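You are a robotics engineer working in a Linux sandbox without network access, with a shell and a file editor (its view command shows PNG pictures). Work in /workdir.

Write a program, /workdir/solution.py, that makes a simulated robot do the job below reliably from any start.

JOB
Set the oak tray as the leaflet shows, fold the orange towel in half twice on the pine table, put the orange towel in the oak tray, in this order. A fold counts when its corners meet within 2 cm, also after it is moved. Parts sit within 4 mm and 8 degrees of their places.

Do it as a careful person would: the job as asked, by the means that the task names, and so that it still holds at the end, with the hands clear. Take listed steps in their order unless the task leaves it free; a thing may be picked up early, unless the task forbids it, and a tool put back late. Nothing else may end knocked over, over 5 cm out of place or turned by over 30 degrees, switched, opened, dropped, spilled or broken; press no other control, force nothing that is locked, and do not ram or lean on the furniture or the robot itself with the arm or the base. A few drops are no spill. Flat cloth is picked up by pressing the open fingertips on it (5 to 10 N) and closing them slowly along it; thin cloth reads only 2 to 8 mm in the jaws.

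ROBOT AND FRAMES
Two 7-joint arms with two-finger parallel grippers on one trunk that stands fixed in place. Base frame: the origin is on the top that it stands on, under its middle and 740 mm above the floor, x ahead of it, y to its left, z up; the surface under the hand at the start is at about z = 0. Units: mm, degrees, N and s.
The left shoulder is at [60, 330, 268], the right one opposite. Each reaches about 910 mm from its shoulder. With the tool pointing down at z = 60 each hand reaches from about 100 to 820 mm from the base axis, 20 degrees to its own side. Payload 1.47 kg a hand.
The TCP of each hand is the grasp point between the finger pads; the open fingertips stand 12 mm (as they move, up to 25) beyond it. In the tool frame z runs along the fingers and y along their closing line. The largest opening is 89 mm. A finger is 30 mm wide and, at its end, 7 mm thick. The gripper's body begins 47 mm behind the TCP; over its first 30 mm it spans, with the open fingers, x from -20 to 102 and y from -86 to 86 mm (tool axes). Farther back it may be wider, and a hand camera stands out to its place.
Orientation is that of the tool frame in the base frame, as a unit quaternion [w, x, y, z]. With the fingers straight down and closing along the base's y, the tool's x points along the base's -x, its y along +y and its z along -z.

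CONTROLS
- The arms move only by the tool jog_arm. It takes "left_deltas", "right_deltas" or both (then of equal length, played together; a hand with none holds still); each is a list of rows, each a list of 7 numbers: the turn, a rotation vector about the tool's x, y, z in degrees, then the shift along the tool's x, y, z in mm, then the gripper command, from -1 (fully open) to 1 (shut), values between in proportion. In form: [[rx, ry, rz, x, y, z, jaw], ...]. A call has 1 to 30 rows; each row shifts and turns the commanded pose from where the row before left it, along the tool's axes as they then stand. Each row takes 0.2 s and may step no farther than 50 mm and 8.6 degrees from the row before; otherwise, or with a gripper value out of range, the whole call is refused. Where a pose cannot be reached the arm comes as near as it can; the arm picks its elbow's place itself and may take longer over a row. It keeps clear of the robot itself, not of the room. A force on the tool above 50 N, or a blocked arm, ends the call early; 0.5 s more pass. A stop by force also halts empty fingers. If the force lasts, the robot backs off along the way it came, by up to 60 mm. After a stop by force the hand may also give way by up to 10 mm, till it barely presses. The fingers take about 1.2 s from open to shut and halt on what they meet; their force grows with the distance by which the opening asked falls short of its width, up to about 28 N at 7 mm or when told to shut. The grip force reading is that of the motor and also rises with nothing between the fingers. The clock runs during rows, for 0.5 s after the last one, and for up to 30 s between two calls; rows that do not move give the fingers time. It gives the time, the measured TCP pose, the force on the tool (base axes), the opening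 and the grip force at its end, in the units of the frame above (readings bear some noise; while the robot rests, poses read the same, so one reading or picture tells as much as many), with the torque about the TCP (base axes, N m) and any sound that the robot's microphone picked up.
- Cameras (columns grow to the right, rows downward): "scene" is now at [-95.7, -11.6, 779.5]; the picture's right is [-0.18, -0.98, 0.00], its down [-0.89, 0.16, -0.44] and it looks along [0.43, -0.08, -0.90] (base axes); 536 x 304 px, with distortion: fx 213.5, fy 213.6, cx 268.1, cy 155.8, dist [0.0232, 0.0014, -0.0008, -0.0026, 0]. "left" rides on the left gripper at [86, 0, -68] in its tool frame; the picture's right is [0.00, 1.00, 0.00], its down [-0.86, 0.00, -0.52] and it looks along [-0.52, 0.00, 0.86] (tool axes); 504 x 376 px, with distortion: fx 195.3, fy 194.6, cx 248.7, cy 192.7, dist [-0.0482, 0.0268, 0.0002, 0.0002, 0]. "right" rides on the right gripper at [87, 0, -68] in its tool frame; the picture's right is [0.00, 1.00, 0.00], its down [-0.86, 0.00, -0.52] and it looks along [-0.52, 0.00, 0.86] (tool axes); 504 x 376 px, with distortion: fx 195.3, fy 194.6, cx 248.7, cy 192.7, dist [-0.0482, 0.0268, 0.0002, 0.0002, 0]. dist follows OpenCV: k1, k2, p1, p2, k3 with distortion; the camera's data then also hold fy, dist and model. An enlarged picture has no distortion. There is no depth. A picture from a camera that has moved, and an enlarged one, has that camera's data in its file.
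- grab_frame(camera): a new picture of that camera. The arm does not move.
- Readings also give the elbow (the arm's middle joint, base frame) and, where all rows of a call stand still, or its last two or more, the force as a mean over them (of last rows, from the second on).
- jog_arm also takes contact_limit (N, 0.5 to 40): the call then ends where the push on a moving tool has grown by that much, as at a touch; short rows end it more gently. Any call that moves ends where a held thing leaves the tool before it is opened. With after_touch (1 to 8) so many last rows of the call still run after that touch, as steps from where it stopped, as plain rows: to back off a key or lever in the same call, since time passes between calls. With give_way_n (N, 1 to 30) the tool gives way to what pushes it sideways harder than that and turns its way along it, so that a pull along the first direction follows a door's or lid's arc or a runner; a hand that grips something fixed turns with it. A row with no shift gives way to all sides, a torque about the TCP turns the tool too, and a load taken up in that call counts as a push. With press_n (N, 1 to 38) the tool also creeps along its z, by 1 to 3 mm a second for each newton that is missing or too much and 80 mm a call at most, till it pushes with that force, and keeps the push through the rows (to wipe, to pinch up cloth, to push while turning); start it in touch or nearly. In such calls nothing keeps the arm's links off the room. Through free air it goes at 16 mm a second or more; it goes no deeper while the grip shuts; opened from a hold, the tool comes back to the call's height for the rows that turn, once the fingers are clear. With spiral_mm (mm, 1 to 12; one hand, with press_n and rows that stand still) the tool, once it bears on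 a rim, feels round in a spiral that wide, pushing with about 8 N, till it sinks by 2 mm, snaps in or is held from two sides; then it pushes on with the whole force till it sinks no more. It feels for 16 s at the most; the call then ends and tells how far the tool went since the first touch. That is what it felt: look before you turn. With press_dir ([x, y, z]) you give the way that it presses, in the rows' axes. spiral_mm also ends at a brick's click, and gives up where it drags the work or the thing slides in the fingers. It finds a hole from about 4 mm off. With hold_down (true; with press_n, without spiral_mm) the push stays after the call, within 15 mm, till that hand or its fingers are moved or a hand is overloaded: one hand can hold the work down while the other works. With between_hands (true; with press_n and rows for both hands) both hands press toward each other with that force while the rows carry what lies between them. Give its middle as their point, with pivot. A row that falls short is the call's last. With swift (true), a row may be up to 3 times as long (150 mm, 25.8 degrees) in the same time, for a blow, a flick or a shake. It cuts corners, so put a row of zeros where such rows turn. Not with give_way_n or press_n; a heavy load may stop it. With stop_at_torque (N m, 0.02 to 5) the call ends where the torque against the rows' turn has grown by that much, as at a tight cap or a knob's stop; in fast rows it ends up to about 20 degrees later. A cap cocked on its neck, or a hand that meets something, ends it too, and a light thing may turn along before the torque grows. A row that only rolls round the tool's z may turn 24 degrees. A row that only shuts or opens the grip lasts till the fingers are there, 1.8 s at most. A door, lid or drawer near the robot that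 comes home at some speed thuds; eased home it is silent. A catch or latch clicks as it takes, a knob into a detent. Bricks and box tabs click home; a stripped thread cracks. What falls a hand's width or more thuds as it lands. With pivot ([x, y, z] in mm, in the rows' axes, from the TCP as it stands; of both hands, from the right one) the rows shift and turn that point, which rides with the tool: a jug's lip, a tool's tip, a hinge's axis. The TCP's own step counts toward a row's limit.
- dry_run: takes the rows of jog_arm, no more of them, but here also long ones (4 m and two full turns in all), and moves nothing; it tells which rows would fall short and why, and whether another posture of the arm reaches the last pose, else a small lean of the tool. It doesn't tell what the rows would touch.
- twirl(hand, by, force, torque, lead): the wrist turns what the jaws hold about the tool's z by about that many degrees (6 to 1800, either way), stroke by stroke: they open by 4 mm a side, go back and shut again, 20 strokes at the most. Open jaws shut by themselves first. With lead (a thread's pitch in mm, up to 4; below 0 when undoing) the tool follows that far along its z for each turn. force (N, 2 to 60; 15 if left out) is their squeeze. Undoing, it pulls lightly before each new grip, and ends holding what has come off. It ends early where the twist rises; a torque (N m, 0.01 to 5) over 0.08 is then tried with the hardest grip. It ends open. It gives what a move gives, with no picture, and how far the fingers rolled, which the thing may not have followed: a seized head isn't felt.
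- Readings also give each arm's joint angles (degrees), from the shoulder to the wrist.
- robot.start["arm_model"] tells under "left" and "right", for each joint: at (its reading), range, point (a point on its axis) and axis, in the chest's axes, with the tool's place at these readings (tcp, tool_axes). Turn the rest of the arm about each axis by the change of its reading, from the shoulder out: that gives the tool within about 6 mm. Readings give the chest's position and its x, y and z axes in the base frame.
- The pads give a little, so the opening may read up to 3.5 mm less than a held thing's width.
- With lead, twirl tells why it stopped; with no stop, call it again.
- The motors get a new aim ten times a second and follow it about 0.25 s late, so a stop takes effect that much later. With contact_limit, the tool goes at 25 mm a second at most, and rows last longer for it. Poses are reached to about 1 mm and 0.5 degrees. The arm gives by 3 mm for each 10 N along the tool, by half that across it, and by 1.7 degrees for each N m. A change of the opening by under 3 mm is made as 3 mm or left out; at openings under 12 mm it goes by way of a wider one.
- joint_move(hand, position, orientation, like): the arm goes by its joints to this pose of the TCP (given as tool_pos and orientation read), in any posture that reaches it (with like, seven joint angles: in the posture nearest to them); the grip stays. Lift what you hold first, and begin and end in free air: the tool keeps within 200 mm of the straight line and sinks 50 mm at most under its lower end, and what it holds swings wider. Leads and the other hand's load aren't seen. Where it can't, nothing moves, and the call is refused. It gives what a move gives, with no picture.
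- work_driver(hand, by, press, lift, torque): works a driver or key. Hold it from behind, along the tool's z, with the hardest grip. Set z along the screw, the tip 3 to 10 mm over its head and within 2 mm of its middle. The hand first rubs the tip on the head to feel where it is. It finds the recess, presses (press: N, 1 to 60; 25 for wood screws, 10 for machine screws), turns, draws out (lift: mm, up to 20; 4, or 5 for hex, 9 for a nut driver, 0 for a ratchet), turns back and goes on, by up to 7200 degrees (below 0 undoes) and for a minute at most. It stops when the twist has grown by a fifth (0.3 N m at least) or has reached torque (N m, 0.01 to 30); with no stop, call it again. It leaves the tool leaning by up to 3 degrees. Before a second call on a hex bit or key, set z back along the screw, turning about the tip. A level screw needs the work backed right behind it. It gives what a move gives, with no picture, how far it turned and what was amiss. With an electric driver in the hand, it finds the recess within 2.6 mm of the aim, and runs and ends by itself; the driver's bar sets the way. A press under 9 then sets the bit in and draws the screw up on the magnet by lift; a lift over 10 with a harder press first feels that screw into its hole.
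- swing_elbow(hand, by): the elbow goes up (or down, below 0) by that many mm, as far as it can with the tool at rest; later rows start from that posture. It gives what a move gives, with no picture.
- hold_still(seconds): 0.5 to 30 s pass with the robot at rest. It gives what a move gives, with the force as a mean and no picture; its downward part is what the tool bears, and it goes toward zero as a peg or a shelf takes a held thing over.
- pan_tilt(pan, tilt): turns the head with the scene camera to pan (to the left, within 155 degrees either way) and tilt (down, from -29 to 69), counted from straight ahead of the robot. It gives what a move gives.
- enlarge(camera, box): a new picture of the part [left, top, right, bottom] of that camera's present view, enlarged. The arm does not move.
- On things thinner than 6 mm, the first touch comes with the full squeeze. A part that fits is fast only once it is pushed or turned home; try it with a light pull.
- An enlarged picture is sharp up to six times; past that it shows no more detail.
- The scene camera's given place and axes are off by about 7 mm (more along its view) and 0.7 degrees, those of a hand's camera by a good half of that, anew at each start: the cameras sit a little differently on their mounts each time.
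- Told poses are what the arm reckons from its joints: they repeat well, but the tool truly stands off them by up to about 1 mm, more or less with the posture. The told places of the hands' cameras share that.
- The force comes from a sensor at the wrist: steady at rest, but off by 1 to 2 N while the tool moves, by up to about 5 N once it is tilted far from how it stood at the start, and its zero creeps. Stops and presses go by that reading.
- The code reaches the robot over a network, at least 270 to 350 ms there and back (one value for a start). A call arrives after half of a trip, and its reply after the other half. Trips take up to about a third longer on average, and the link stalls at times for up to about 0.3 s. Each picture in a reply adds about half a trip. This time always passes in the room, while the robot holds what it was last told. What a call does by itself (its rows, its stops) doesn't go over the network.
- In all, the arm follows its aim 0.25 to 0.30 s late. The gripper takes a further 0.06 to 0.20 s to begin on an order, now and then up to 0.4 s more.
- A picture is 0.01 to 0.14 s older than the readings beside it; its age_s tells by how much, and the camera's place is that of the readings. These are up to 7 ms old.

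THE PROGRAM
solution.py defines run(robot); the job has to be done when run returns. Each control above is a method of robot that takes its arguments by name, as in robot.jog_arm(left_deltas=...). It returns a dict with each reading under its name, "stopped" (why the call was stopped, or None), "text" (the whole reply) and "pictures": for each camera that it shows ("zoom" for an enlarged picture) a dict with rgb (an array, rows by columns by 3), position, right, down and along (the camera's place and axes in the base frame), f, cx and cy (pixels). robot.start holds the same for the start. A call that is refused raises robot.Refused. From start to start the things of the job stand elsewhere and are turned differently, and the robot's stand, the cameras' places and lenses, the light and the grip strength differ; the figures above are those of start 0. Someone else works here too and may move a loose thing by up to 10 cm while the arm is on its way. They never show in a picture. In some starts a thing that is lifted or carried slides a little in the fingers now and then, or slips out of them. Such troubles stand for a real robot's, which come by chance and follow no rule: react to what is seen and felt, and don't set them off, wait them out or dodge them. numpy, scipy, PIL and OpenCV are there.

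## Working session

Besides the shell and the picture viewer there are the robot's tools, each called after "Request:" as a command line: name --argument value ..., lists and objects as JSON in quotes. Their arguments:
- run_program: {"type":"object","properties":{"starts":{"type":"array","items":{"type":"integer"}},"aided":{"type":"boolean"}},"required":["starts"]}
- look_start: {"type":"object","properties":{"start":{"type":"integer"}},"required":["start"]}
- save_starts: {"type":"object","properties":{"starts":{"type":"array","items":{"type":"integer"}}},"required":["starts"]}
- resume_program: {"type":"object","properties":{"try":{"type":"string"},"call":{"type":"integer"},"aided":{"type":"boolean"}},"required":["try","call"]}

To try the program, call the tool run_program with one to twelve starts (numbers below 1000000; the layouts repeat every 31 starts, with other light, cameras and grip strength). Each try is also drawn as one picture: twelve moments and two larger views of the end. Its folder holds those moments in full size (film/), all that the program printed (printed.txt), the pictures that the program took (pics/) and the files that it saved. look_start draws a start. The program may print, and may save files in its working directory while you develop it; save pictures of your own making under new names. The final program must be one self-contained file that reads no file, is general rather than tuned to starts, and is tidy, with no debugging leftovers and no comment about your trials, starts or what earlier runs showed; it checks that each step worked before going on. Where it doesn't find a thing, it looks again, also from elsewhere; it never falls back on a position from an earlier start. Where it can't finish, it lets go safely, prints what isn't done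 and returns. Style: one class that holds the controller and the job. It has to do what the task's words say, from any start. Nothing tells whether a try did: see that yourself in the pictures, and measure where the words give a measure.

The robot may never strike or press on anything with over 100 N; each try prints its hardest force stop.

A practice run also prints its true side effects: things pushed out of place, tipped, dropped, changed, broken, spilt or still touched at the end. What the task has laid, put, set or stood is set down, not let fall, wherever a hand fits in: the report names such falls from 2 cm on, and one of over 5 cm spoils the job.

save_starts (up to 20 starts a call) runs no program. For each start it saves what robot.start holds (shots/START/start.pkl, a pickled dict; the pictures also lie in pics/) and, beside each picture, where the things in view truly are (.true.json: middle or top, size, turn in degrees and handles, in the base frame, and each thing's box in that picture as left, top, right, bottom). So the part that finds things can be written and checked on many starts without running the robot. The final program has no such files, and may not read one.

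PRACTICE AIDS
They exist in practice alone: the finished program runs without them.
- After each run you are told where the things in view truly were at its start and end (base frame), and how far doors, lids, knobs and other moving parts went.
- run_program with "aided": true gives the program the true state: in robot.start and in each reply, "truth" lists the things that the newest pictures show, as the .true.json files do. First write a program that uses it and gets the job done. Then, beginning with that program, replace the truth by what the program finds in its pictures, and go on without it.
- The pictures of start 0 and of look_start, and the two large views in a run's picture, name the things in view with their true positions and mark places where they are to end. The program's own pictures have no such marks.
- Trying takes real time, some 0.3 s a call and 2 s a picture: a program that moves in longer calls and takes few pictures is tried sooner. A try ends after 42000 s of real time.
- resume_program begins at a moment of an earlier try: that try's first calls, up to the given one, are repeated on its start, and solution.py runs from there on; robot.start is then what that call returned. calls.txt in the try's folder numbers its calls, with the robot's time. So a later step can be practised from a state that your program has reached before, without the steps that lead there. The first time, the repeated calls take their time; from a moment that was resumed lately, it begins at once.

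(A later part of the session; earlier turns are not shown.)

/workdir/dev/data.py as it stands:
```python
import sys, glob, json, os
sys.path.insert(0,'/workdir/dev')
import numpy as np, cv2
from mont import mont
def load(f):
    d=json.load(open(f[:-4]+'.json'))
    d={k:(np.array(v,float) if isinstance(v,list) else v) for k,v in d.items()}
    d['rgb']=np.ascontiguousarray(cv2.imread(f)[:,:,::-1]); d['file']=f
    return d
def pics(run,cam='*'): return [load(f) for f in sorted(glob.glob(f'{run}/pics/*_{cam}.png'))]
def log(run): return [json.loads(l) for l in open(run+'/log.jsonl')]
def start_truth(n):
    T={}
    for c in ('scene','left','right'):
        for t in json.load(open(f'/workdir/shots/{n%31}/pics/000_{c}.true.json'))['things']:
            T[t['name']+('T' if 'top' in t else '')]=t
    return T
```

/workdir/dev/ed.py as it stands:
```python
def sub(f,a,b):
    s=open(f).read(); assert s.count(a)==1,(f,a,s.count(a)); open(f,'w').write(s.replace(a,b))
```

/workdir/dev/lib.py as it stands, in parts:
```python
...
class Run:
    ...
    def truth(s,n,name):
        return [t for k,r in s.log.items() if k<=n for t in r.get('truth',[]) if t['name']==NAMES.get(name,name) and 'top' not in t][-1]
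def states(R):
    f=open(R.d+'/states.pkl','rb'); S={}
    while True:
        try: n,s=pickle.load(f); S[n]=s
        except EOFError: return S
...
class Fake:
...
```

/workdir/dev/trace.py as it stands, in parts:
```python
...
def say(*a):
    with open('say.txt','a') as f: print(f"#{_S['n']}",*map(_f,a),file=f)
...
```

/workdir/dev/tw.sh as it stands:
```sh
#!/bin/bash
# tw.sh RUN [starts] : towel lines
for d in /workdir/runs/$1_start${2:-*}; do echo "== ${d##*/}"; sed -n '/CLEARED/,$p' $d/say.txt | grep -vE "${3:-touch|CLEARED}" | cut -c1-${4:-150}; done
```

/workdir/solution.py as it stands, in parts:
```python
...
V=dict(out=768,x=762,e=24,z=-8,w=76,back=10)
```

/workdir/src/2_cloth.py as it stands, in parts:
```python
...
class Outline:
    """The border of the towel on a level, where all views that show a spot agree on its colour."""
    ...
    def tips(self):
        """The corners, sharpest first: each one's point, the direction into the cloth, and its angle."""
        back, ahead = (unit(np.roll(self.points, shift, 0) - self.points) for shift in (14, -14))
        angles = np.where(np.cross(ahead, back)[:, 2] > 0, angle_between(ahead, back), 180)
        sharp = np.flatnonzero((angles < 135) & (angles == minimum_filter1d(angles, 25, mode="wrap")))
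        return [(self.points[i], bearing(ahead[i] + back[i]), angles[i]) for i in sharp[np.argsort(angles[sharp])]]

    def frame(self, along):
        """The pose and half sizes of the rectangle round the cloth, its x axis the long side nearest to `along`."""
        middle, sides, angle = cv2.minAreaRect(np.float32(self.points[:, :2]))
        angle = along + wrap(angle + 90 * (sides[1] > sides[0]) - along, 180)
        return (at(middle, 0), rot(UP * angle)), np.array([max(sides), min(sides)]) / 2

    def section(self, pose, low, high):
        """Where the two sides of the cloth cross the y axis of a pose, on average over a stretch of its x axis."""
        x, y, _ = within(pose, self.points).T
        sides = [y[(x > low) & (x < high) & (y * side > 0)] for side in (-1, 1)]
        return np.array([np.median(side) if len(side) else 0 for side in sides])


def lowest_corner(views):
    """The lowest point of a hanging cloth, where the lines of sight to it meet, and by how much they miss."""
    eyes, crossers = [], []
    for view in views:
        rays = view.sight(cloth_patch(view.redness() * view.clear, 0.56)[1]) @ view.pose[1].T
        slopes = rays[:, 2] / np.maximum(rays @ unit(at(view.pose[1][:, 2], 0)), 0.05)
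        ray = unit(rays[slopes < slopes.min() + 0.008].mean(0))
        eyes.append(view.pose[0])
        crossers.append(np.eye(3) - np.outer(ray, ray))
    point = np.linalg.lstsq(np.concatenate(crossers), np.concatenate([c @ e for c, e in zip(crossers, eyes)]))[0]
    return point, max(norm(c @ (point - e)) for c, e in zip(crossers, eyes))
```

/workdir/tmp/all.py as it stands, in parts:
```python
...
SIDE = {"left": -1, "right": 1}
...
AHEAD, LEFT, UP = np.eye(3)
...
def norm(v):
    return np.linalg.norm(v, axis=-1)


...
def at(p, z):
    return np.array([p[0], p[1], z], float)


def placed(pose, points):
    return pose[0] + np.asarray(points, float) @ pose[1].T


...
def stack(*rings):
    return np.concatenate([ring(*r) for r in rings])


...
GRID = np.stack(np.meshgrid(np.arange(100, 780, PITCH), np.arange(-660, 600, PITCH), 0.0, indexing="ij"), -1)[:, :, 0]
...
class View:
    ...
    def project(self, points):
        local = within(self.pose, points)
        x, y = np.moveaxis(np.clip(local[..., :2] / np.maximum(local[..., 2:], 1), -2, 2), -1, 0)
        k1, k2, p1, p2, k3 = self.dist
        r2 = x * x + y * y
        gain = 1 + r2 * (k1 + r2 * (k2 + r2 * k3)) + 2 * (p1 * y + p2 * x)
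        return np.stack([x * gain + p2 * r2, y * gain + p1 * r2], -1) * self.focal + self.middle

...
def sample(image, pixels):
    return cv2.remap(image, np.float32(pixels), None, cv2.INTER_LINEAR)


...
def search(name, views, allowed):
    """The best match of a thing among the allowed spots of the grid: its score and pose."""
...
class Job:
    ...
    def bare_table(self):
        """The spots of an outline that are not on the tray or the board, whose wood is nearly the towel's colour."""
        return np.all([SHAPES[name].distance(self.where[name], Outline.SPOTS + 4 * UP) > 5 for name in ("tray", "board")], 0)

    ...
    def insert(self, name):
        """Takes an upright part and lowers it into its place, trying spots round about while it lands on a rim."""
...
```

```bash
cd /workdir && dev/tw.sh 043 '*' 'touch|CLEARED|TOWEL  |TIGHT|RESULT held' 135 | sed 's/ tips.*//; s/ err.*//' | awk '{printf "%s; ", $0} /^==|RESULT end|FLAT/{print ""}' | cut -c1-2200
```

```text
== 043_start15; 
#38 outline 236 [254,143] [500,152] 123; #44 grip [l,3.5,8.8]; #52 tail [500,-21.0,155] .17; #54 grip [r,4.1,22.6]; #54 TOWEL caught 447 [[552,119,241],[545,64,600],[543,26,376],[507,15,138]] .13 top 610 d [363,227,240,153,164,466]; #70 outline 600 [426,234] [614,223] 92; #76 grip [l,4.3,22.8]; #89 outline 959 [395,281] [555,176] 84; #96 grip [l,4.3,7.8]; #105 tail [514,-168,227] 48; #105 SETBACK the towel does not hang by a corner; #114 outline 358 [277,208] [608,173] 138; #119 grip [l,4.9,23.0]; #126 tail [510,-158,231] 45; #126 SETBACK the towel does not hang by a corner; #135 outline 261 [262,131] [571,230] 76; #139 grip [l,8.1,19.6]; #146 tail [707,-93,-448] .83; #146 SETBACK the towel does not hang by a corner; #156 outline 269 [253,138] [578,226] 112; #160 grip [l,13.5,22.3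]; #167 tail [508,-156,98] .37; #167 SETBACK the towel does not hang by a corner; #176 outline 239 [234,149] [572,274] 41; #183 grip [l,6.5,7.1]; #190 tail [503,-167,234] 48; #190 SETBACK the towel does not hang by a corner; #199 outline 331 [257,191] [598,225] 55; #204 grip [l,5.1,23.1]; #211 tail [509,-156,103] .47; #211 SETBACK the towel does not hang by a corner; #221 outline 341 [288,174] [563,183] 114; #225 grip [l,5.9,18.5]; #233 tail [518,-19.8,198] .86; #237 tail [526,-28.4,203] .30; #240 grip [r,4.9,23.0]; #240 TOWEL caught 398 [[584,43,479],[531,-1,192],[562,22,205],[522,69,506]] .11 top 602 d [295,40,307,72,275,321]; #258 outline 602 [463,183] [658,180] 90; #264 grip [l,4.3,23.0]; #272 tail [600,2.2,154] .12; #276 tail [598,4.0,155] .47; #278 grip [r,3.2,22.8]; #278 TOWEL caught 443 [[600,13,150],[520,113,378],[544,62,598],[566,48,243]] .11 top 602 d [261,227,355,105,454,156]; #294 outline 580 [422,223] [618,247] 88; #299 grip [l,3.2,22.5]; #312 outline 1062 [400,288] [578,168] 89; #312 FLAT; 
#317 grip [l,4.9,23.2] [r,5.1,16.1]; #328 outline 533 [395,149] [540,200] 89; #328 RESULT fold1 [-.00,4.0,18.0] [-.00,3.0,6.0] 128 127; #333 grip [l,13.5,21.2]; #343 outline 296 [218,145] [579,95] 178; #343 RESULT fold2 34 [[20,5,11],[-2,-2,3],[-8,6,15],[-10,-8,16]]; #350 grip [r,8.4,22.9]; #359 outline 311 [230,163] [564,-278] 164; #359 RESULT end 75 [[27,2,33],[15,6,20],[0,13,32],[-43,-20,18]] [[37,-120],[71,70],[-57,113],[-89,-104]]; 
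#363 grip [r,18.4,20.5]; #373 outline 216 [184,154] [593,17.4] 61; #379 outline 204 [177,153] [593,21.0] 63; #386 grip [l,7.3,7.5]; #395 tail [515,-163,244] 49; #395 SETBACK the towel does not hang by a corner; #395 DEV STOP; == 043_start16; 
#68 outline 324 [257,179] [574,162] 167; #72 grip [l,2.9,28.2]; #80 tail [572,-31,151] .98; #84 tail [573,-31,152] .21; #86 grip [r,2.9,28.5]; #86 TOWEL caught 447 [[531,-9,247],[544,44,597],[559,64,374],[576,-17,144]] .14 top 611 d [354,224,244,112,149,458]; #103 outline 583 [459,236] [610,174] 88; #109 grip [l,4.4,18.0]; #122 outline 1056 [394,284] [580,117] 90; #122 FLAT; 
#127 grip [l,4.4,27.9] [r,8.7,25.2]; #138 outline 536 [400,150] [535,137] 87; #138 RESULT fold1 [66,-35,.00] [-24.0,12.0,6.0] 126 132; #143 grip [l,11.2,27.2]; #153 outline 283 [205,147] [565,45] 178; #153 RESULT fold2 26.0 [[8,4,8],[-16,-6,5],[8,-6,11],[-1,8,21]]; #160 grip [r,8.0,18.7]; #169 outline 272 [216,137] [590,-288] 2.2; #169 RESULT end 36 [[11,1,16],[-6,-5,10],[14,8,20],[-19,-3,29]] [[-60,-111],[71,-101],[72,84],[-51,101]]; 
#173 grip [r,19.2,27.5]; #183 outline 235 [197,149] [581,-29.7] 67; #191 outline 193 [154,147] [588,-9.3] 67; #197 grip [l,4.8,28.4]; #205 tail [499,-150,230] 27.9; #205 SETBACK the towel does not hang by a corner; #214 outline 268 [253,162] [594,166] 71; #220 grip [l,9.1,22.6]; #228 tail [482,-163,248] 39; #228 SETBACK the towel does not hang by a corner; #237 outline 226 [180,174] [603,190] 143; #243 grip [l,4.4,28.0]; #251 tail [561,20.6,164] .76; #255 tail [559,13.9,167] .10; #257 grip [r,2.5,28.1]; #257 TOWEL caught 426 [[596,-1,437],[544,59,167],[490,26,238],[507,34,596]] .12 top 615 d [281,95,358,185,227,431]; #258 TEXT jog_arm [stopped in row 13 (right hand): the held thing left the tool; the commanded pose is now the measured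 one]; #258 SETBACK stopped in row 13 (right hand): the held thing left the tool; the commanded pose is now the measured one; #267 outline 360 [273,171] [475,277] 145; #271 outline 359 [272,170] [478,274] 145; #277 grip [l,4.4,27.9]; #285 tail [547,-55,160] 4.5; #289 tail [548,-60,165] 6.1; #291 grip [r,2.5,28.5]; #291 TOWEL caught 439 [[564,-37,136],[484,14,358],[547,49,598],[526,-29,234]] .09 top 598 d [241,250,372,105,470,137]; #306 outline 600 [487,246] [605,156] 89; #311 grip [l,3.2,22.4]; #324 outline 453 [442,202] [498,166] 59; #330 grip [l,4.8,28.0]; #338 tail [545,-64,201] .33; #342 tail [542,-64,206] .31; #344 grip [r,3.6,27.9]; #344 TOWEL caught 399 [[554,23,574],[613,7,311],[544,-54,197],[538,52,356]] .08 top 610 d [270,146,191,220,384,98]; #360 outline 621 [469,228] [612,144] 91; #365 grip [l,3.2,24.0]; #373 tail [584,32,131] .86; #379 tail [592,35,133] 5.4; #385 tail [595,14.2,141] 1.5; #387 grip [r,3.2,27.5]; #387 TOWEL caught 455 [[528,-3,216],[552,37,602],[535,25,333],[601,29,110]] .15 top 602 d [388,269,232,132,120,494]; #400 outline 516 [383,237] [622,136] 86; #404 grip [l,3.6,26.6]; #408 SETBACK the hands do not hold the ends of a long edge; #416 outline 465 [351,190] [576,112] 98; #420 grip [l,4.0,28.1]; #429 tail [607,15.4,187] 4.7; #435 tail [610,-5.1,182] 2.7; #437 grip [r,2.9,27.3]; #437 TOWEL caught 418 [[537,81,364],[611,8,168],[503,-9,282],[550,32,585]] .16 top 605 d [221,157,309,226,126,422]; #453 outlin
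#67 outline 335 [244,182] [640,314] 168; #71 grip [l,3.2,18.7]; #79 tail [486,77,141] 2.7; #85 tail [516,32,158] .38; #87 grip [r,.00,21.3]; #93 tail [524,41,152] .67; #95 grip [r,3.6,27.8]; #95 TOWEL caught 449 [[523,151,245],[539,131,597],[554,111,385],[526,51,153]] .14 top 618 d [352,213,241,135,148,451]; #111 outline 553 [402,223] [618,315] 90; #116 grip [l,4.4,26.3]; #129 outline 1049 [398,287] [563,245] 85; #129 FLAT; 
#134 grip [l,4.8,27.9] [r,4.4,25.7]; #145 outline 582 [395,165] [549,269] 89; #145 RESULT fold1 [-32,-2.0,5.0] [-25.0,-1.0,8.0] 142 138; #149 grip [l,9.6,27.5]; #159 outline 292 [207,149] [558,174] 174; #159 RESULT fold2 32 [[1,-12,3],[-7,10,3],[3,-10,10],[2,14,22]]; #164 grip [r,9.2,25.6]; #173 outline 292 [217,149] [559,-184] 178; #173 RESULT end 31 [[9,-9,30],[-5,0,10],[13,2,26],[-17,6,32]] [[35,-108],[70,83],[-76,100],[-91,-90]]; 
#181 grip [r,18.9,28.2]; #192 outline 225 [191,152] [589,89] 67; #196 outline 198 [161,151] [593,104] 67; #200 grip [l,8.1,25.0]; #208 tail [-53732,88781,-3015] 9.7; #208 SETBACK the towel does not hang by a corner; #218 outline 252 [194,178] [587,314] 48; #223 grip [l,4.4,28.3]; #232 tail [531,134,196] .00; #236 tail [487,29.9,243] .30; #236 SETBACK the towel does not hang by a corner; #245 outline 330 [296,150] [561,261] 56; #249 grip [l,6.8,21.6]; #257 tail [543,38,194] .76; #261 tail [541,33,198] .50; #263 grip [r,4.0,16.6]; #263 TOWEL caught 405 [[548,152,244],[524,104,547],[560,152,432],[539,30,193]] .11 top 601 d [307,129,269,132,188,361]; #279 outline 580 [378,232] [623,296] 88; #283 grip [l,4.4,27.4]; #296 outline 1050 [393,286] [576,242] 88; #296 FLAT; 
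#301 grip [l,6.4,14.4] [r,7.2,16.6]; #311 outline 533 [394,150] [529,268] 91; #311 RESULT fold1 [78,-58,.00] [-1.0,2.0,11.0] 131 126; #315 grip [l,12.0,24.5]; #325 outline 280 [205,145] [562,173] 3.9; #325 RESULT fold2 35 [[6,14,6],[-15,-14,7],[4,-1,9],[4,1,21]]; #330 grip [r,8.1,25.7]; #339 outline 283 [221,157] [552,-200] 171; #339 RESULT end 53 [[22,16,38],[10,14,29],[-12,-14,36],[-20,-15,43]] [[32,-107],[70,72],[-48,125],[-115,-46]]; 
== 043_start2; 
#66 outline 331 [249,179] [655,131] 139; #72 grip [l,3.2,27.7]; #80 tail [604,44,169] 1.4; #86 tail [475,-29.1,167] 2.0; #92 tail [498,-38,144] .21; #96 grip [r,2.9,27.7]; #96 TOWEL caught 458 [[518,60,248],[547,51,602],[526,20,365],[505,-12,147]] .14 top 607 d [355,239,221,124,123,461]; #111 outline 524 [398,185] [640,249] 90; #111 SETBACK the towel's next corner does not show; #118 outline 613 [472,193] [641,211] 92; #123 grip [l,4.5,26.4]; #131 tail [606,-19.3,149] 1.4; #135 tail [609,-9.7,144] .06; #137 grip [r,2.9,28.1]; #137 TOWEL caught 457 [[543,47,601],[484,20,233],[608,-12,141],[543,105,380]] .11 top 602 d [373,157,273,228,468,179]; #156 outline 660 [483,233] [620,195] 90; #161 grip [l,3.2,23.2]; #169 tail [596,34,117] 5.5; #175 tail [600,33,119] 3.4; #181 tail [600,26.1,112] .39; #183 grip [r,2.9,28.2]; #183 TOWEL caught 484 [[491,-8,221],[550,39,602],[554,105,340],[597,13,108]] .14 top 602 d [388,270,253,156,175,496]; #199 outline 481 [383,224] [629,201] 85; #203 grip [l,4.5,25.8]; #216 outline 1028 [398,287] [560,139] 85; #221 grip [l,.00,22.0]; #222 SETBACK the jaws did not get the towel; #228 outline 1038 [398,285] [562,138] 86; #233 grip [l,.00,23.0]; #234 SETBACK the jaws did not get the towel; #240 outline 1037 [398,285] [562,138] 86; #245 grip [l,.00,21.6]; #246 TEXT jog_arm [stopped in row 2 (left hand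): the held thing left the tool; the commanded pose is now the measured one]; #246 SETBACK stopped in row 2 (left hand): the held thing left the tool; the commanded pose is now the measured one; #252 outline 1086 [404,369] [521,138] 86; #252 SETBACK the left arm has no room for that; #256 outline 1040 [399,285] [563,138] 86; #260 grip [l,.00,21.8]; #261 TEXT jog_arm [stopped in row 2 (left hand): the held thing left the tool; the commanded pose is now the measured one]; #261 SETBACK stopped in row 2 (left hand): the held thing left the tool; the commanded pose is now the measured one; #267 outline 1043 [399,283] [564,136] 87; #267 FLAT; 
#276 grip [l,4.5,28.0] [r,4.0,27.9]; #287 outline 571 [393,161] [549,188] 90; #287 RESULT fold1 [-29.0,-2.0,5.0] [-27.0,-1.0,9.0] 133 140; #292 grip [l,9.9,26.1]; #302 outline 288 [201,150] [562,91] .00; #302 RESULT fold2 27.7 [[4,-11,5],[-6,11,3],[4,-11,11],[-2,10,22]]; #307 grip [r,8.8,27.3]; #316 outline 308 [221,153] [581,-257] 177; #316 RESULT end 37 [[7,-15,12],[-1,8,9],[15,3,19],[-21,4,28]] [[-81,-102],[61,-107],[74,86],[-77,87]]; 
#320 grip [r,17.9,25.1]; #330 outline 224 [192,149] [585,13.8] 68; #338 outline 198 [167,145] [591,27.3] 65; #344 grip [l,6.4,14.7]; #352 tail [479,-193,336] 1.8; #352 SETBACK the towel does not hang by a corner; #361 outline 280 [201,156] [586,231] 67; #365 grip [l,3.2,27.6]; #372 tail [547,-29.4,121] .47; #376 tail [541,-33,125] .09; #378 grip [r,4.0,27.4]; #378 TOWEL caught 473 [[591,45,370],[540,-34,118],[480,27,218],[546,45,596]] .11 top 596 d [268,131,384,230,189,484]; #394 outline 524 [391,211] [625,246] 89; #400 grip [l,4.5,27.8]; #413 outline 1032 [394,284] [573,157] 89; #413 FLAT; 
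#418 grip [l,4.8,28.0] [r,4.8,27.6]; #429 outline 520 [395,149] [526,183] 89; #429 RESULT fold1 [2.0,3.0,14.0] [1.0,3.0,6.0] 127 122; #434 grip [l,12.0,26.3]; #444 outline 276 [203,144] [567,81] 179; #444 RESULT fold2 30 [[5,-1,4],[-16,-11,3],[6,9,9],[4,2,18]]; #449 grip [r,10.9,27.6]; #458 outline 297 [220,145] [574,-265] 170; #458 RESULT end 31 [[20,-3,29],[-4,-8,36],[-8,6,35],[-6,4,44]] [[25,-111],[66,88],[-55,118],[-91,-91]]; 
== 043_start27; 
== 043_start29; 
#140 outline 310 [222,174] [660,299] 164; #144 outline 307 [224,173] [660,298] 162; #148 grip [l,3.2,20.2]; #155 tail [490,32,154] .45; #161 tail [516,72,130] 2.6; #167 tail [575,33,157] 1.9; #171 tail [576,31,158] 1.6; #173 grip [r,4.0,27.1]; #173 TOWEL caught 441 [[509,84,248],[537,102,596],[544,84,389],[575,31,159]] .14 top 620 d [349,207,238,122,145,444]; #188 outline 552 [400,218] [622,284] 89; #192 grip [l,4.4,23.9]; #205 outline 1029 [392,283] [571,210] 87; #209 grip [l,4.4,21.0]; #217 tail [496,49,126] 4.9; #223 tail [519,23.8,134] .67; #226 grip [r,3.2,27.4]; #226 TOWEL caught 466 [[552,59,356],[518,19,134],[538,126,235],[543,105,589]] .14 top 600 d [228,148,354,237,139,463]; #243 outline 637 [490,223] [623,266] 90; #247 grip [l,4.0,27.9]; #255 tail [521,-16.3,128] .64; #259 tail [523,-12.4,125] .30; #261 grip [r,3.6,27.9]; #261 TOWEL caught 480 [[523,-11,120],[485,125,355],[545,93,592],[620,133,227]] .13 top 597 d [274,246,374,203,483,186]; #274 outline 561 [419,222] [611,307] 90; #280 grip [l,2.8,8.5]; #293 outline 1058 [399,282] [578,228] 91; #293 FLAT; 
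#298 grip [l,4.4,27.7] [r,4.4,28.0]; #308 outline 530 [397,147] [538,242] 90; #308 RESULT fold1 [-4.0,4.0,12.0] [-.00,5.0,5.0] 128 127; #312 grip [l,10.0,25.8]; #322 outline 284 [204,148] [565,143] 179; #322 RESULT fold2 15.8 [[2,1,9],[-6,3,3],[4,5,15],[1,-8,12]]; #327 grip [r,7.6,21.8]; #336 outline 286 [209,151] [540,-166] 75; #336 RESULT end 45 [[15,3,20],[-12,5,9],[-13,16,26],[9,-23,28]] [[114,81],[-3,115],[-57,-69],[49,-112]]; 
#340 grip [r,18.4,27.2]; #350 outline 233 [207,161] [573,86] 80; #354 outline 199 [163,162] [574,107] 171; #359 grip [l,9.2,24.7]; #368 tail [545,153,219] .21; #374 tail [572,58,237] .23; #378 tail [573,56,238] .71; #380 grip [r,3.2,27.6]; #380 TOWEL caught 359 [[607,124,225],[477,75,471],[478,90,494],[573,57,234]] .13 top 597 d [282,27,278,75,300,256]; #393 outline 626 [359,268] [661,221] 71; #393 SETBACK the towel's next corner does not show; #400 outline 656 [354,276] [665,221] 70; #405 grip [l,4.4,23.8]; #413 tail [537,3.5,147] .13; #417 tail [542,15.5,138] .06; #421 grip [r,4.0,9.9]; #421 TOWEL caught 463 [[547,108,596],[494,96,247],[540,4,138],[478,80,361]] .10 top 599 d [353,149,243,246,469,116]; #436 outline 661 [498,217] [633,262] 90; #441 grip [l,3.6,19.2]; #443 TEXT jog_arm [stopped in row 15 (left hand): the held thing left the tool; the commanded pose is now the measured one]; #443 SETBACK stopped in row 15 (left hand): the held thing left the tool; the commanded pose is now the measured one; #449 outline 248 [212,159] [519,186] 74; #455 grip [l,.00,22.4]; #456 SETBACK the jaws did not get the towel; #462 outline 246 [212,160] [519,186] 73; #467 grip [l,.00,22.5]; #468 SETBACK the jaws did not get the towel; #474 outline 247 [212,159] [520,186] 73; #479 grip [l,.00,18.5]; #480 SETBACK the jaws did not get the towel; #486 outline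 247 [213,160] [519,186] 73; #490 grip [l,.00,22.7]; #491 SETBACK the jaws did not get the towel; #497 outline 246 [212,160] [519,186] 73; #502 grip [l,.00,17.3]; #503 SETBACK the jaws did not get the towel; #509 outline 250 [213,161] [519,186] 74; #512 TEXT jog_arm [stopped in row 9 (left hand): the held thing left the tool; the commanded pose is now the measured one]; #513 grip [l,.00,22.2]; #514 SETBACK the jaws did not get the towel; #520 outline 248 [212,160] [519,186] 73; #525 grip [l,.00,18.0]; #526 SETBACK the jaws did not get the towel; #526 DEV STOP; == 043_start3; 
#94 outline 319 [255,170] [564,148] 162; #99 grip [l,3.2,17.5]; #107 tail [580,-18.1,148] .92; #111 tail [579,-19.0,149] .17; #113 grip [r,2.9,28.0]; #113 TOWEL caught 449 [[533,-8,246],[542,43,600],[560,63,375],[578,-16,145]] .15 top 610 d [357,226,243,110,149,460]; #129 outline 567 [414,218] [618,204] 88; #133 grip [l,4.3,24.3]; #146 outline 1019 [391,285] [567,124] 85; #151 grip [l,4.1,27.9]; #159 tail [546,-41,137] .15; #162 grip [r,3.5,28.0]; #162 TOWEL caught 463 [[532,8,359],[545,-44,140],[512,50,235],[551,47,588]] .14 top 598 d [225,137,355,233,132,457]; #179 outline 628 [478,227] [626,175] 89; #184 grip [l,6.1,13.0]; #186 TEXT jog_arm [stopped in row 24 (left hand): the held thing left the tool; the commanded pose is now the measured one]; #186 SETBACK stopped in row 24 (left hand): the held thing left the tool; the commanded pose is now the measured one; #188 TEXT jog_arm [left hand out of reach, approached as far as the arm can: row 2 (row 2: joint 1 at its end (1 is at the shoulder); s; #188 SETBACK a pose is out of reach; #192 outline 231 [235,147] [556,41] 87; #198 outline 231 [228,148] [556,44] 89; #203 grip [l,8.1,21.7]; #211 tail [513,-184,270] 33; #211 SETBACK the towel does not hang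 by a corner; #221 outline 311 [279,185] [576,154] 123; #226 grip [l,9.6,26.8]; #234 tail [514,-187,271] 32; #234 SETBACK the towel does not hang by a corner; #244 outline 324 [261,178] [584,159] 59; #250 grip [l,4.9,25.0]; #258 tail [553,-222,296] 34; #258 SETBACK the towel does not hang by a corner; #268 outline 366 [292,177] [590,157] 100; #272 grip [l,9.6,25.7]; #280 tail [542,-33,174] .02; #283 grip [r,2.9,19.2]; #283 TOWEL caught 426 [[544,20,588],[522,-43,281],[543,-20,168],[599,38,371]] .11 top 609 d [314,117,218,224,421,143]; #299 outline 614 [434,236] [620,199] 89; #303 grip [l,3.2,22.8]; #305 TEXT jog_arm [stopped in row 11 (left hand): the held thing left the tool; the commanded pose is now the measured one]; #305 SETBACK stopped in row 11 (left hand): the held thing left the tool; the commanded pose is now the measured one; #313 outline 270 [220,174] [639,7.0] .00; #313 SETBACK the left arm has no room for that; #317 outline 266 [208,179] [648,16.1] 11.
#502 grip [l,4.3,18.9] [r,4.9,28.0]; #513 outline 543 [393,160] [547,156] 89; #513 RESULT fold1 [67,-26.0,-.00] [-.00,16.0,5.0] 144 123; #518 grip [l,13.3,24.5]; #528 outline 296 [207,153] [570,52] 173; #528 RESULT fold2 54 [[9,18,3],[-25,-24,3],[8,14,9],[9,-8,12]]; #534 grip [r,7.5,25.1]; #543 outline 291 [206,168] [654,-251] 75; #543 RESULT end 55 [[7,2,30],[26,-22,24],[-13,12,31],[-20,6,37]] [[-117,-60],[16,-114],[59,60],[-71,108]]; 
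== 043_start4; 
#69 outline 320 [254,172] [612,273] 153; #74 grip [l,3.3,28.1]; #81 tail [509,-34,161] .11; #85 tail [522,-22.5,152] .28; #87 grip [r,4.0,28.3]; #87 TOWEL caught 452 [[498,113,261],[545,87,600],[556,37,370],[524,-15,149]] .13 top 608 d [343,235,229,172,144,462]; #104 outline 491 [406,192] [627,272] 90; #104 SETBACK the towel's next corner does not show; #111 outline 548 [472,200] [628,233] 92; #115 grip [l,3.3,28.1]; #124 tail [512,-26.8,120] .41; #128 tail [512,-26.8,120] .38; #130 grip [r,4.0,28.2]; #130 TOWEL caught 483 [[531,63,608],[620,87,227],[510,-31,118],[493,52,344]] .10 top 608 d [391,194,241,266,499,176]; #148 outline 660 [499,227] [627,227] 93; #153 grip [l,2.6,24.8]; #162 tail [566,4.9,219] .54; #166 tail [572,-4.2,222] .80; #168 grip [r,2.6,28.1]; #168 TOWEL caught 381 [[572,-5,219],[547,84,596],[653,62,395],[623,79,347]] .12 top 596 d [388,228,59,161,205,260]; #184 outline 948 [408,260] [591,194] 92; #184 SETBACK the towel's next corner does not show; #191 outline 994 [408,261] [591,199] 93; #199 grip [l,4.3,27.9] [r,3.6,28.3]; #212 outline 947 [399,258] [564,212] 90; #216 TEXT jog_arm [stopped in row 8 (left hand): the held thing left the tool; the commanded pose is now the measured one]; #219 grip [l,3.3,11.8]; #230 tail [480,21.0,146] .40; #236 tail [502,12.0,154] .12; #242 tail [514,.19,161] .49; #244 grip [r,.00,21.8]; #250 tail [514,2.5,162] 1.4; #252 grip [r,.00,22.3]; #258 tail [514,9.9,155] 1.8; #262 grip [r,2.3,28.2]; #262 TOWEL caught 443 [[621,61,406],[515,17,162],[551,99,245],[551,68,595]] .14 top 620 d [269,122,351,201,179,437]; #278 outline 564 [392,227] [611,256] 89; #284 grip [l,4.3,28.1]; #297 outline 1055 [397,282] [557,198] 84; #297 FLAT; 
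#302 grip [l,4.3,27.7] [r,4.0,28.1]; #313 outline 525 [396,156] [541,217] 90; #313 RESULT fold1 [3.0,-5.0,6.0] [-.00,-3.0,8.0] 127 126; #318 grip [l,9.6,27.9]; #328 outline 284 [218,150] [563,117] 7.1; #328 RESULT fold2 46 [[-8,-12,12],[-12,-9,3],[18,24,13],[0,-3,17]]; #335 grip [r,8.9,22.1]; #344 outline 281 [216,147] [582,-217] 170; #344 RESULT end 39 [[0,-9,18],[0,-5,9],[16,19,23],[-16,-4,24]] [[51,-108],[76,83],[-53,104],[-84,-88]]; 
#348 grip [r,19.1,25.9]; #358 outline 229 [188,158] [596,40] 68; #362 outline 201 [159,158] [601,53] 67; #367 grip [l,5.9,17.1]; #376 tail [650,-131,100] 26.5; #376 SETBACK the towel does not hang by a corner; #385 outline 310 [234,161] [574,248] 74; #391 grip [l,4.0,28.4]; #398 tail [579,40,196] 13.8; #402 tail [589,56,183] 4.7; #408 tail [589,52,175] .29; #410 grip [r,2.6,27.9]; #410 TOWEL caught 421 [[535,9,281],[543,48,563],[490,89,342],[591,61,167]] .14 top 599 d [284,230,203,137,110,399]; #425 outline 584 [357,250] [612,248] 87; #430 grip [l,4.3,28.4]; #443 outline 1041 [392,285] [577,176] 89; #443 FLAT; 
#449 grip [l,4.3,27.7] [r,4.3,27.3]; #460 outline 537 [393,154] [544,217] 90; #460 RESULT fold1 [63,-57,.00] [-38,9.0,3.0] 122 136; #464 grip [l,10.9,24.7]; #474 outline 286 [204,148] [563,122] 180; #474 RESULT fold2 31 [[7,6,8],[-15,-8,4],[5,-10,7],[2,13,19]]; #481 grip [r,7.9,27.1]; #490 outline 296 [216,148] [583,-234] 168; #490 RESULT end 38 [[22,6,28],[4,2,21],[-12,-14,29],[-14,6,32]] [[41,-116],[70,70],[-48,107],[-82,-100]]; 
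```

```bash
cd /workdir && python3 - <<'E'
import sys; sys.path.insert(0,'dev')
from ed import sub
sub('src/2_cloth.py','''def lowest_corner(views):''','''def far_edge(views):
    """The x at which all views show the table's top to end."""
    spots = np.stack(np.meshgrid(np.arange(600, 900), np.arange(-450, 400, 10), 0.0, indexing="ij"), -1)[:, :, 0]
    steps, seen = 0, 20
    for view in views:
        near, far = (view.project(spots + side * AHEAD) for side in (-2.5, 2.5))
        step, clear = norm(sample(view.lab, near) - sample(view.lab, far)), sample(view.clear, near) & sample(view.clear, far)
        steps, seen = steps + (clear * step / (step + 15)).sum(1), seen + clear.sum(1)
    return spots[(steps / seen).argmax(), 0, 0]


def lowest_corner(views):''')
E
cat > tmp/q1.py <<'E'
import sys; sys.path.insert(0,'/workdir/dev')
from lib import *
for d in sorted(glob.glob('runs/041_*'))+['runs/043_start2']:
    R=Run(d); ns=sorted(R.files)[:16]; V={h:[R.view(n) for n in ns if R.log[n]['camera']==h] for h in SIDE}
    vs=V['right'][2:]+V['left'][3:5]; t=R.truth(30,'leaflet'); r=search('leaflet',vs,GRID[...,0]<240); r2=search('leaflet',V['right']+V['left'],GRID[...,0]<240)
    print(d,far_edge(V['left']),far_edge(V['right']),far_edge(V['left']+V['right']),round(r[0],2),r[1][0][:2]-t['centre'][:2],round(r2[0],2),r2[1][0][:2]-t['centre'][:2])
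E
python3 tmp/q1.py
```

```text
Traceback (most recent call last):
  File "/workdir/tmp/q1.py", line 4, in <module>
    R=Run(d); ns=sorted(R.files)[:16]; V={h:[R.view(n) for n in ns if R.log[n]['camera']==h] for h in SIDE}
                                             ~~~~~~^^^
  File "/workdir/dev/lib.py", line 31, in view
    return View(load(s.files[n]),m,[placed(s.pose(n,c),k) for k in hand_pieces(s.state(n)[c+'_width'])] if c!='scene' else [])
                                                                               ~~~~~~~^^^
  File "/workdir/dev/lib.py", line 26, in state
    def state(s,n): return [r for k,r in s.log.items() if k<=n and 'left_tool_pos' in r][-1]
                           ~~~~~~~~~~~~~~~~~~~~~~~~~~~~~~~~~~~~~~~~~~~~~~~~~~~~~~~~~~~~~^^^^
IndexError: list index out of range
```

```bash
cd /workdir && sed -i "s/ns=sorted(R.files)\[:16\]/ns=sorted(R.files)[2:16]/; s/V\['right'\]\[2:\]+V\['left'\]\[3:5\]/V['right'][1:]+V['left'][2:4]/" tmp/q1.py && python3 tmp/q1.py
```

```text
runs/041_start15 739.0 739.0 739.0 0.5 [-0.9  0.7] 0.48 [-0.9  0.7]
runs/041_start16 738.0 738.0 738.0 0.46 [-0.7  1.7] 0.46 [-0.7  0.7]
runs/041_start17 740.0 739.0 739.0 0.45 [0.2 0.3] 0.43 [0.  0.4]
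runs/041_start18 737.0 739.0 739.0 0.38 [-0.6  1.4] 0.38 [-0.8  1.6]
runs/041_start2 737.0 738.0 738.0 0.36 [-1.7  0.4] 0.37 [-1.4 -0.2]
runs/041_start23 738.0 738.0 738.0 0.37 [-0.2  0.1] 0.36 [-0.  -0.1]
runs/041_start27 737.0 738.0 738.0 0.48 [-1.9 -0.6] 0.47 [-2.  -0.6]
runs/041_start29 738.0 738.0 738.0 0.44 [ 0.  -0.4] 0.43 [ 0.4 -0.1]
runs/041_start3 738.0 739.0 739.0 0.5 [-0.6  2.3] 0.51 [-0.2  2. ]
runs/041_start4 737.0 738.0 738.0 0.52 [-0.6  0.9] 0.5 [-0.6  1.1]
runs/043_start2 737.0 738.0 738.0 0.35 [-1.8  0.3] 0.36 [-1.2 -0.2]
```

```bash
cd /workdir && python3 - <<'E'
import sys; sys.path.insert(0,'dev')
from ed import sub
sub('src/2_cloth.py','''    def section(self''','''    def corner(self, along, *signs):
        """The tip nearest to that corner of the frame whose x and y have these signs."""
        pose, half = self.frame(along)
        corner = placed(pose, at(half * signs, 0))
        return min(self.tips(), key=lambda tip: norm(tip[0] - corner), default=(corner, 0, 180))

    def section(self''')
sub('src/2_cloth.py','''    return spots[(steps / seen).argmax(), 0, 0]''','''    return spots[(steps / seen).argmax(), 0, 0] + 2''')
E
cat > tmp/q2.py <<'E'
import sys,re; sys.path.insert(0,'/workdir/dev')
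from lib import *
for d in sorted(glob.glob('runs/04[123]_*')):
    R=Run(d); S=states(R)
    for l in open(d+'/say.txt'):
        m=re.match(r'#(\d+) outline (\d+)',l)
        if m and int(m[2])>850:
            n=int(m[1]); j=Job(Fake()); j.__dict__.update(S[n]); ns=[k for k in R.files if k<=n][-2:]
            if len(ns)<2: continue
            o=Outline([R.view(k) for k in ns],4,j.bare_table()); t=R.truth(n,'orange towel'); K=np.array(t['own_corners'])
            C=[o.corner(90,*s) for s in ((-1,-1),(-1,1),(1,1),(1,-1))]; P=np.array([c[0] for c in C])
            T=K[[norm(K-p).argmin() for p in P]]
            print(d[5:],n,int(o.area/100),t['lies_open'],[int(c[2]) for c in C],norm(P-np.roll(P,-1,0)).astype(int),'err',norm((T-P)[:,:2]).astype(int),'mid',(T-P)[:2,0].mean().round(),(T-P)[2:,0].mean().round(),'top',t['top_z'])
E
python3 tmp/q2.py
```

```text
042_start17 117 978 0.89 [92, 91, 73, 98] [224 384 265 396] err [ 0 33  4  3] mid 17.0 4.0 top 21.0
043_start15 89 959 0.88 [100, 87, 90, 101] [210 393 269 391] err [ 5 42  2  3] mid 23.0 -0.0 top 23.0
043_start15 312 1062 0.98 [89, 98, 98, 95] [267 371 270 397] err [3 2 6 2] mid 0.0 -2.0 top 23.0
043_start16 122 1056 0.97 [97, 97, 74, 94] [269 382 262 391] err [4 3 2 4] mid 0.0 2.0 top 14.0
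043_start16 498 1017 0.96 [107, 87, 97, 96] [223 389 265 383] err [ 3 32  5  3] mid -16.0 -1.0 top 35.0
043_start16 510 1029 0.96 [106, 76, 99, 94] [219 400 267 384] err [ 4 22  5  2] mid -12.0 -1.0 top 22.0
043_start16 522 1035 0.95 [105, 93, 101, 94] [225 394 271 382] err [7 1 5 2] mid -4.0 -1.0 top 24.0
043_start18 129 1049 0.97 [99, 90, 75, 97] [266 377 267 394] err [3 2 3 2] mid -0.0 3.0 top 17.0
043_start18 296 1050 0.96 [107, 89, 84, 96] [261 380 265 390] err [3 3 2 2] mid 0.0 2.0 top 13.0
043_start2 216 1028 0.94 [99, 111, 76, 97] [259 363 264 393] err [4 2 1 4] mid 1.0 2.0 top 21.0
043_start2 228 1038 0.94 [100, 91, 76, 98] [255 381 264 394] err [0 2 2 3] mid -1.0 3.0 top 17.0
043_start2 240 1037 0.94 [96, 92, 77, 97] [252 379 265 397] err [4 1 3 3] mid 1.0 3.0 top 17.0
043_start2 252 1086 0.94 [93, 31, 73, 100] [334 381 263 402] err [ 8 86  2  4] mid 44.0 3.0 top 17.0
043_start2 256 1040 0.94 [106, 94, 76, 97] [250 381 263 397] err [5 5 2 4] mid 5.0 3.0 top 17.0
043_start2 267 1043 0.94 [98, 89, 75, 98] [250 390 263 397] err [4 5 1 3] mid 4.0 2.0 top 17.0
043_start2 413 1032 0.96 [93, 92, 78, 97] [265 378 260 390] err [1 3 2 5] mid -2.0 2.0 top 11.0
043_start29 205 1029 0.96 [98, 95, 68, 95] [259 378 261 390] err [4 5 3 5] mid -3.0 3.0 top 12.0
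043_start29 293 1058 0.97 [92, 85, 95, 98] [265 382 266 395] err [0 2 4 3] mid -2.0 -1.0 top 9.0
043_start3 146 1019 0.95 [99, 112, 78, 97] [258 367 264 387] err [4 7 2 3] mid -1.0 1.0 top 16.0
043_start3 497 1039 0.96 [107, 88, 101, 92] [261 344 271 390] err [4 8 3 2] mid -3.0 -1.0 top 35.0
043_start4 184 948 0.89 [38, 89, 98, 93] [241 407 240 361] err [40 14 16  0] mid -11.0 8.0 top 52.0
043_start4 191 994 0.92 [98, 94, 97, 90] [240 405 237 384] err [ 6 12 16  4] mid 7.0 9.0 top 18.0
043_start4 212 947 0.87 [98, 75, 81, 91] [242 392 237 395] err [ 6  8 21  2] mid 3.0 11.0 top 24.0
043_start4 297 1055 0.98 [100, 93, 83, 97] [267 382 261 393] err [4 1 4 2] mid 1.0 -1.0 top 9.0
043_start4 443 1041 0.96 [100, 99, 74, 103] [263 376 261 388] err [5 4 1 3] mid 0.0 2.0 top 18.0
```

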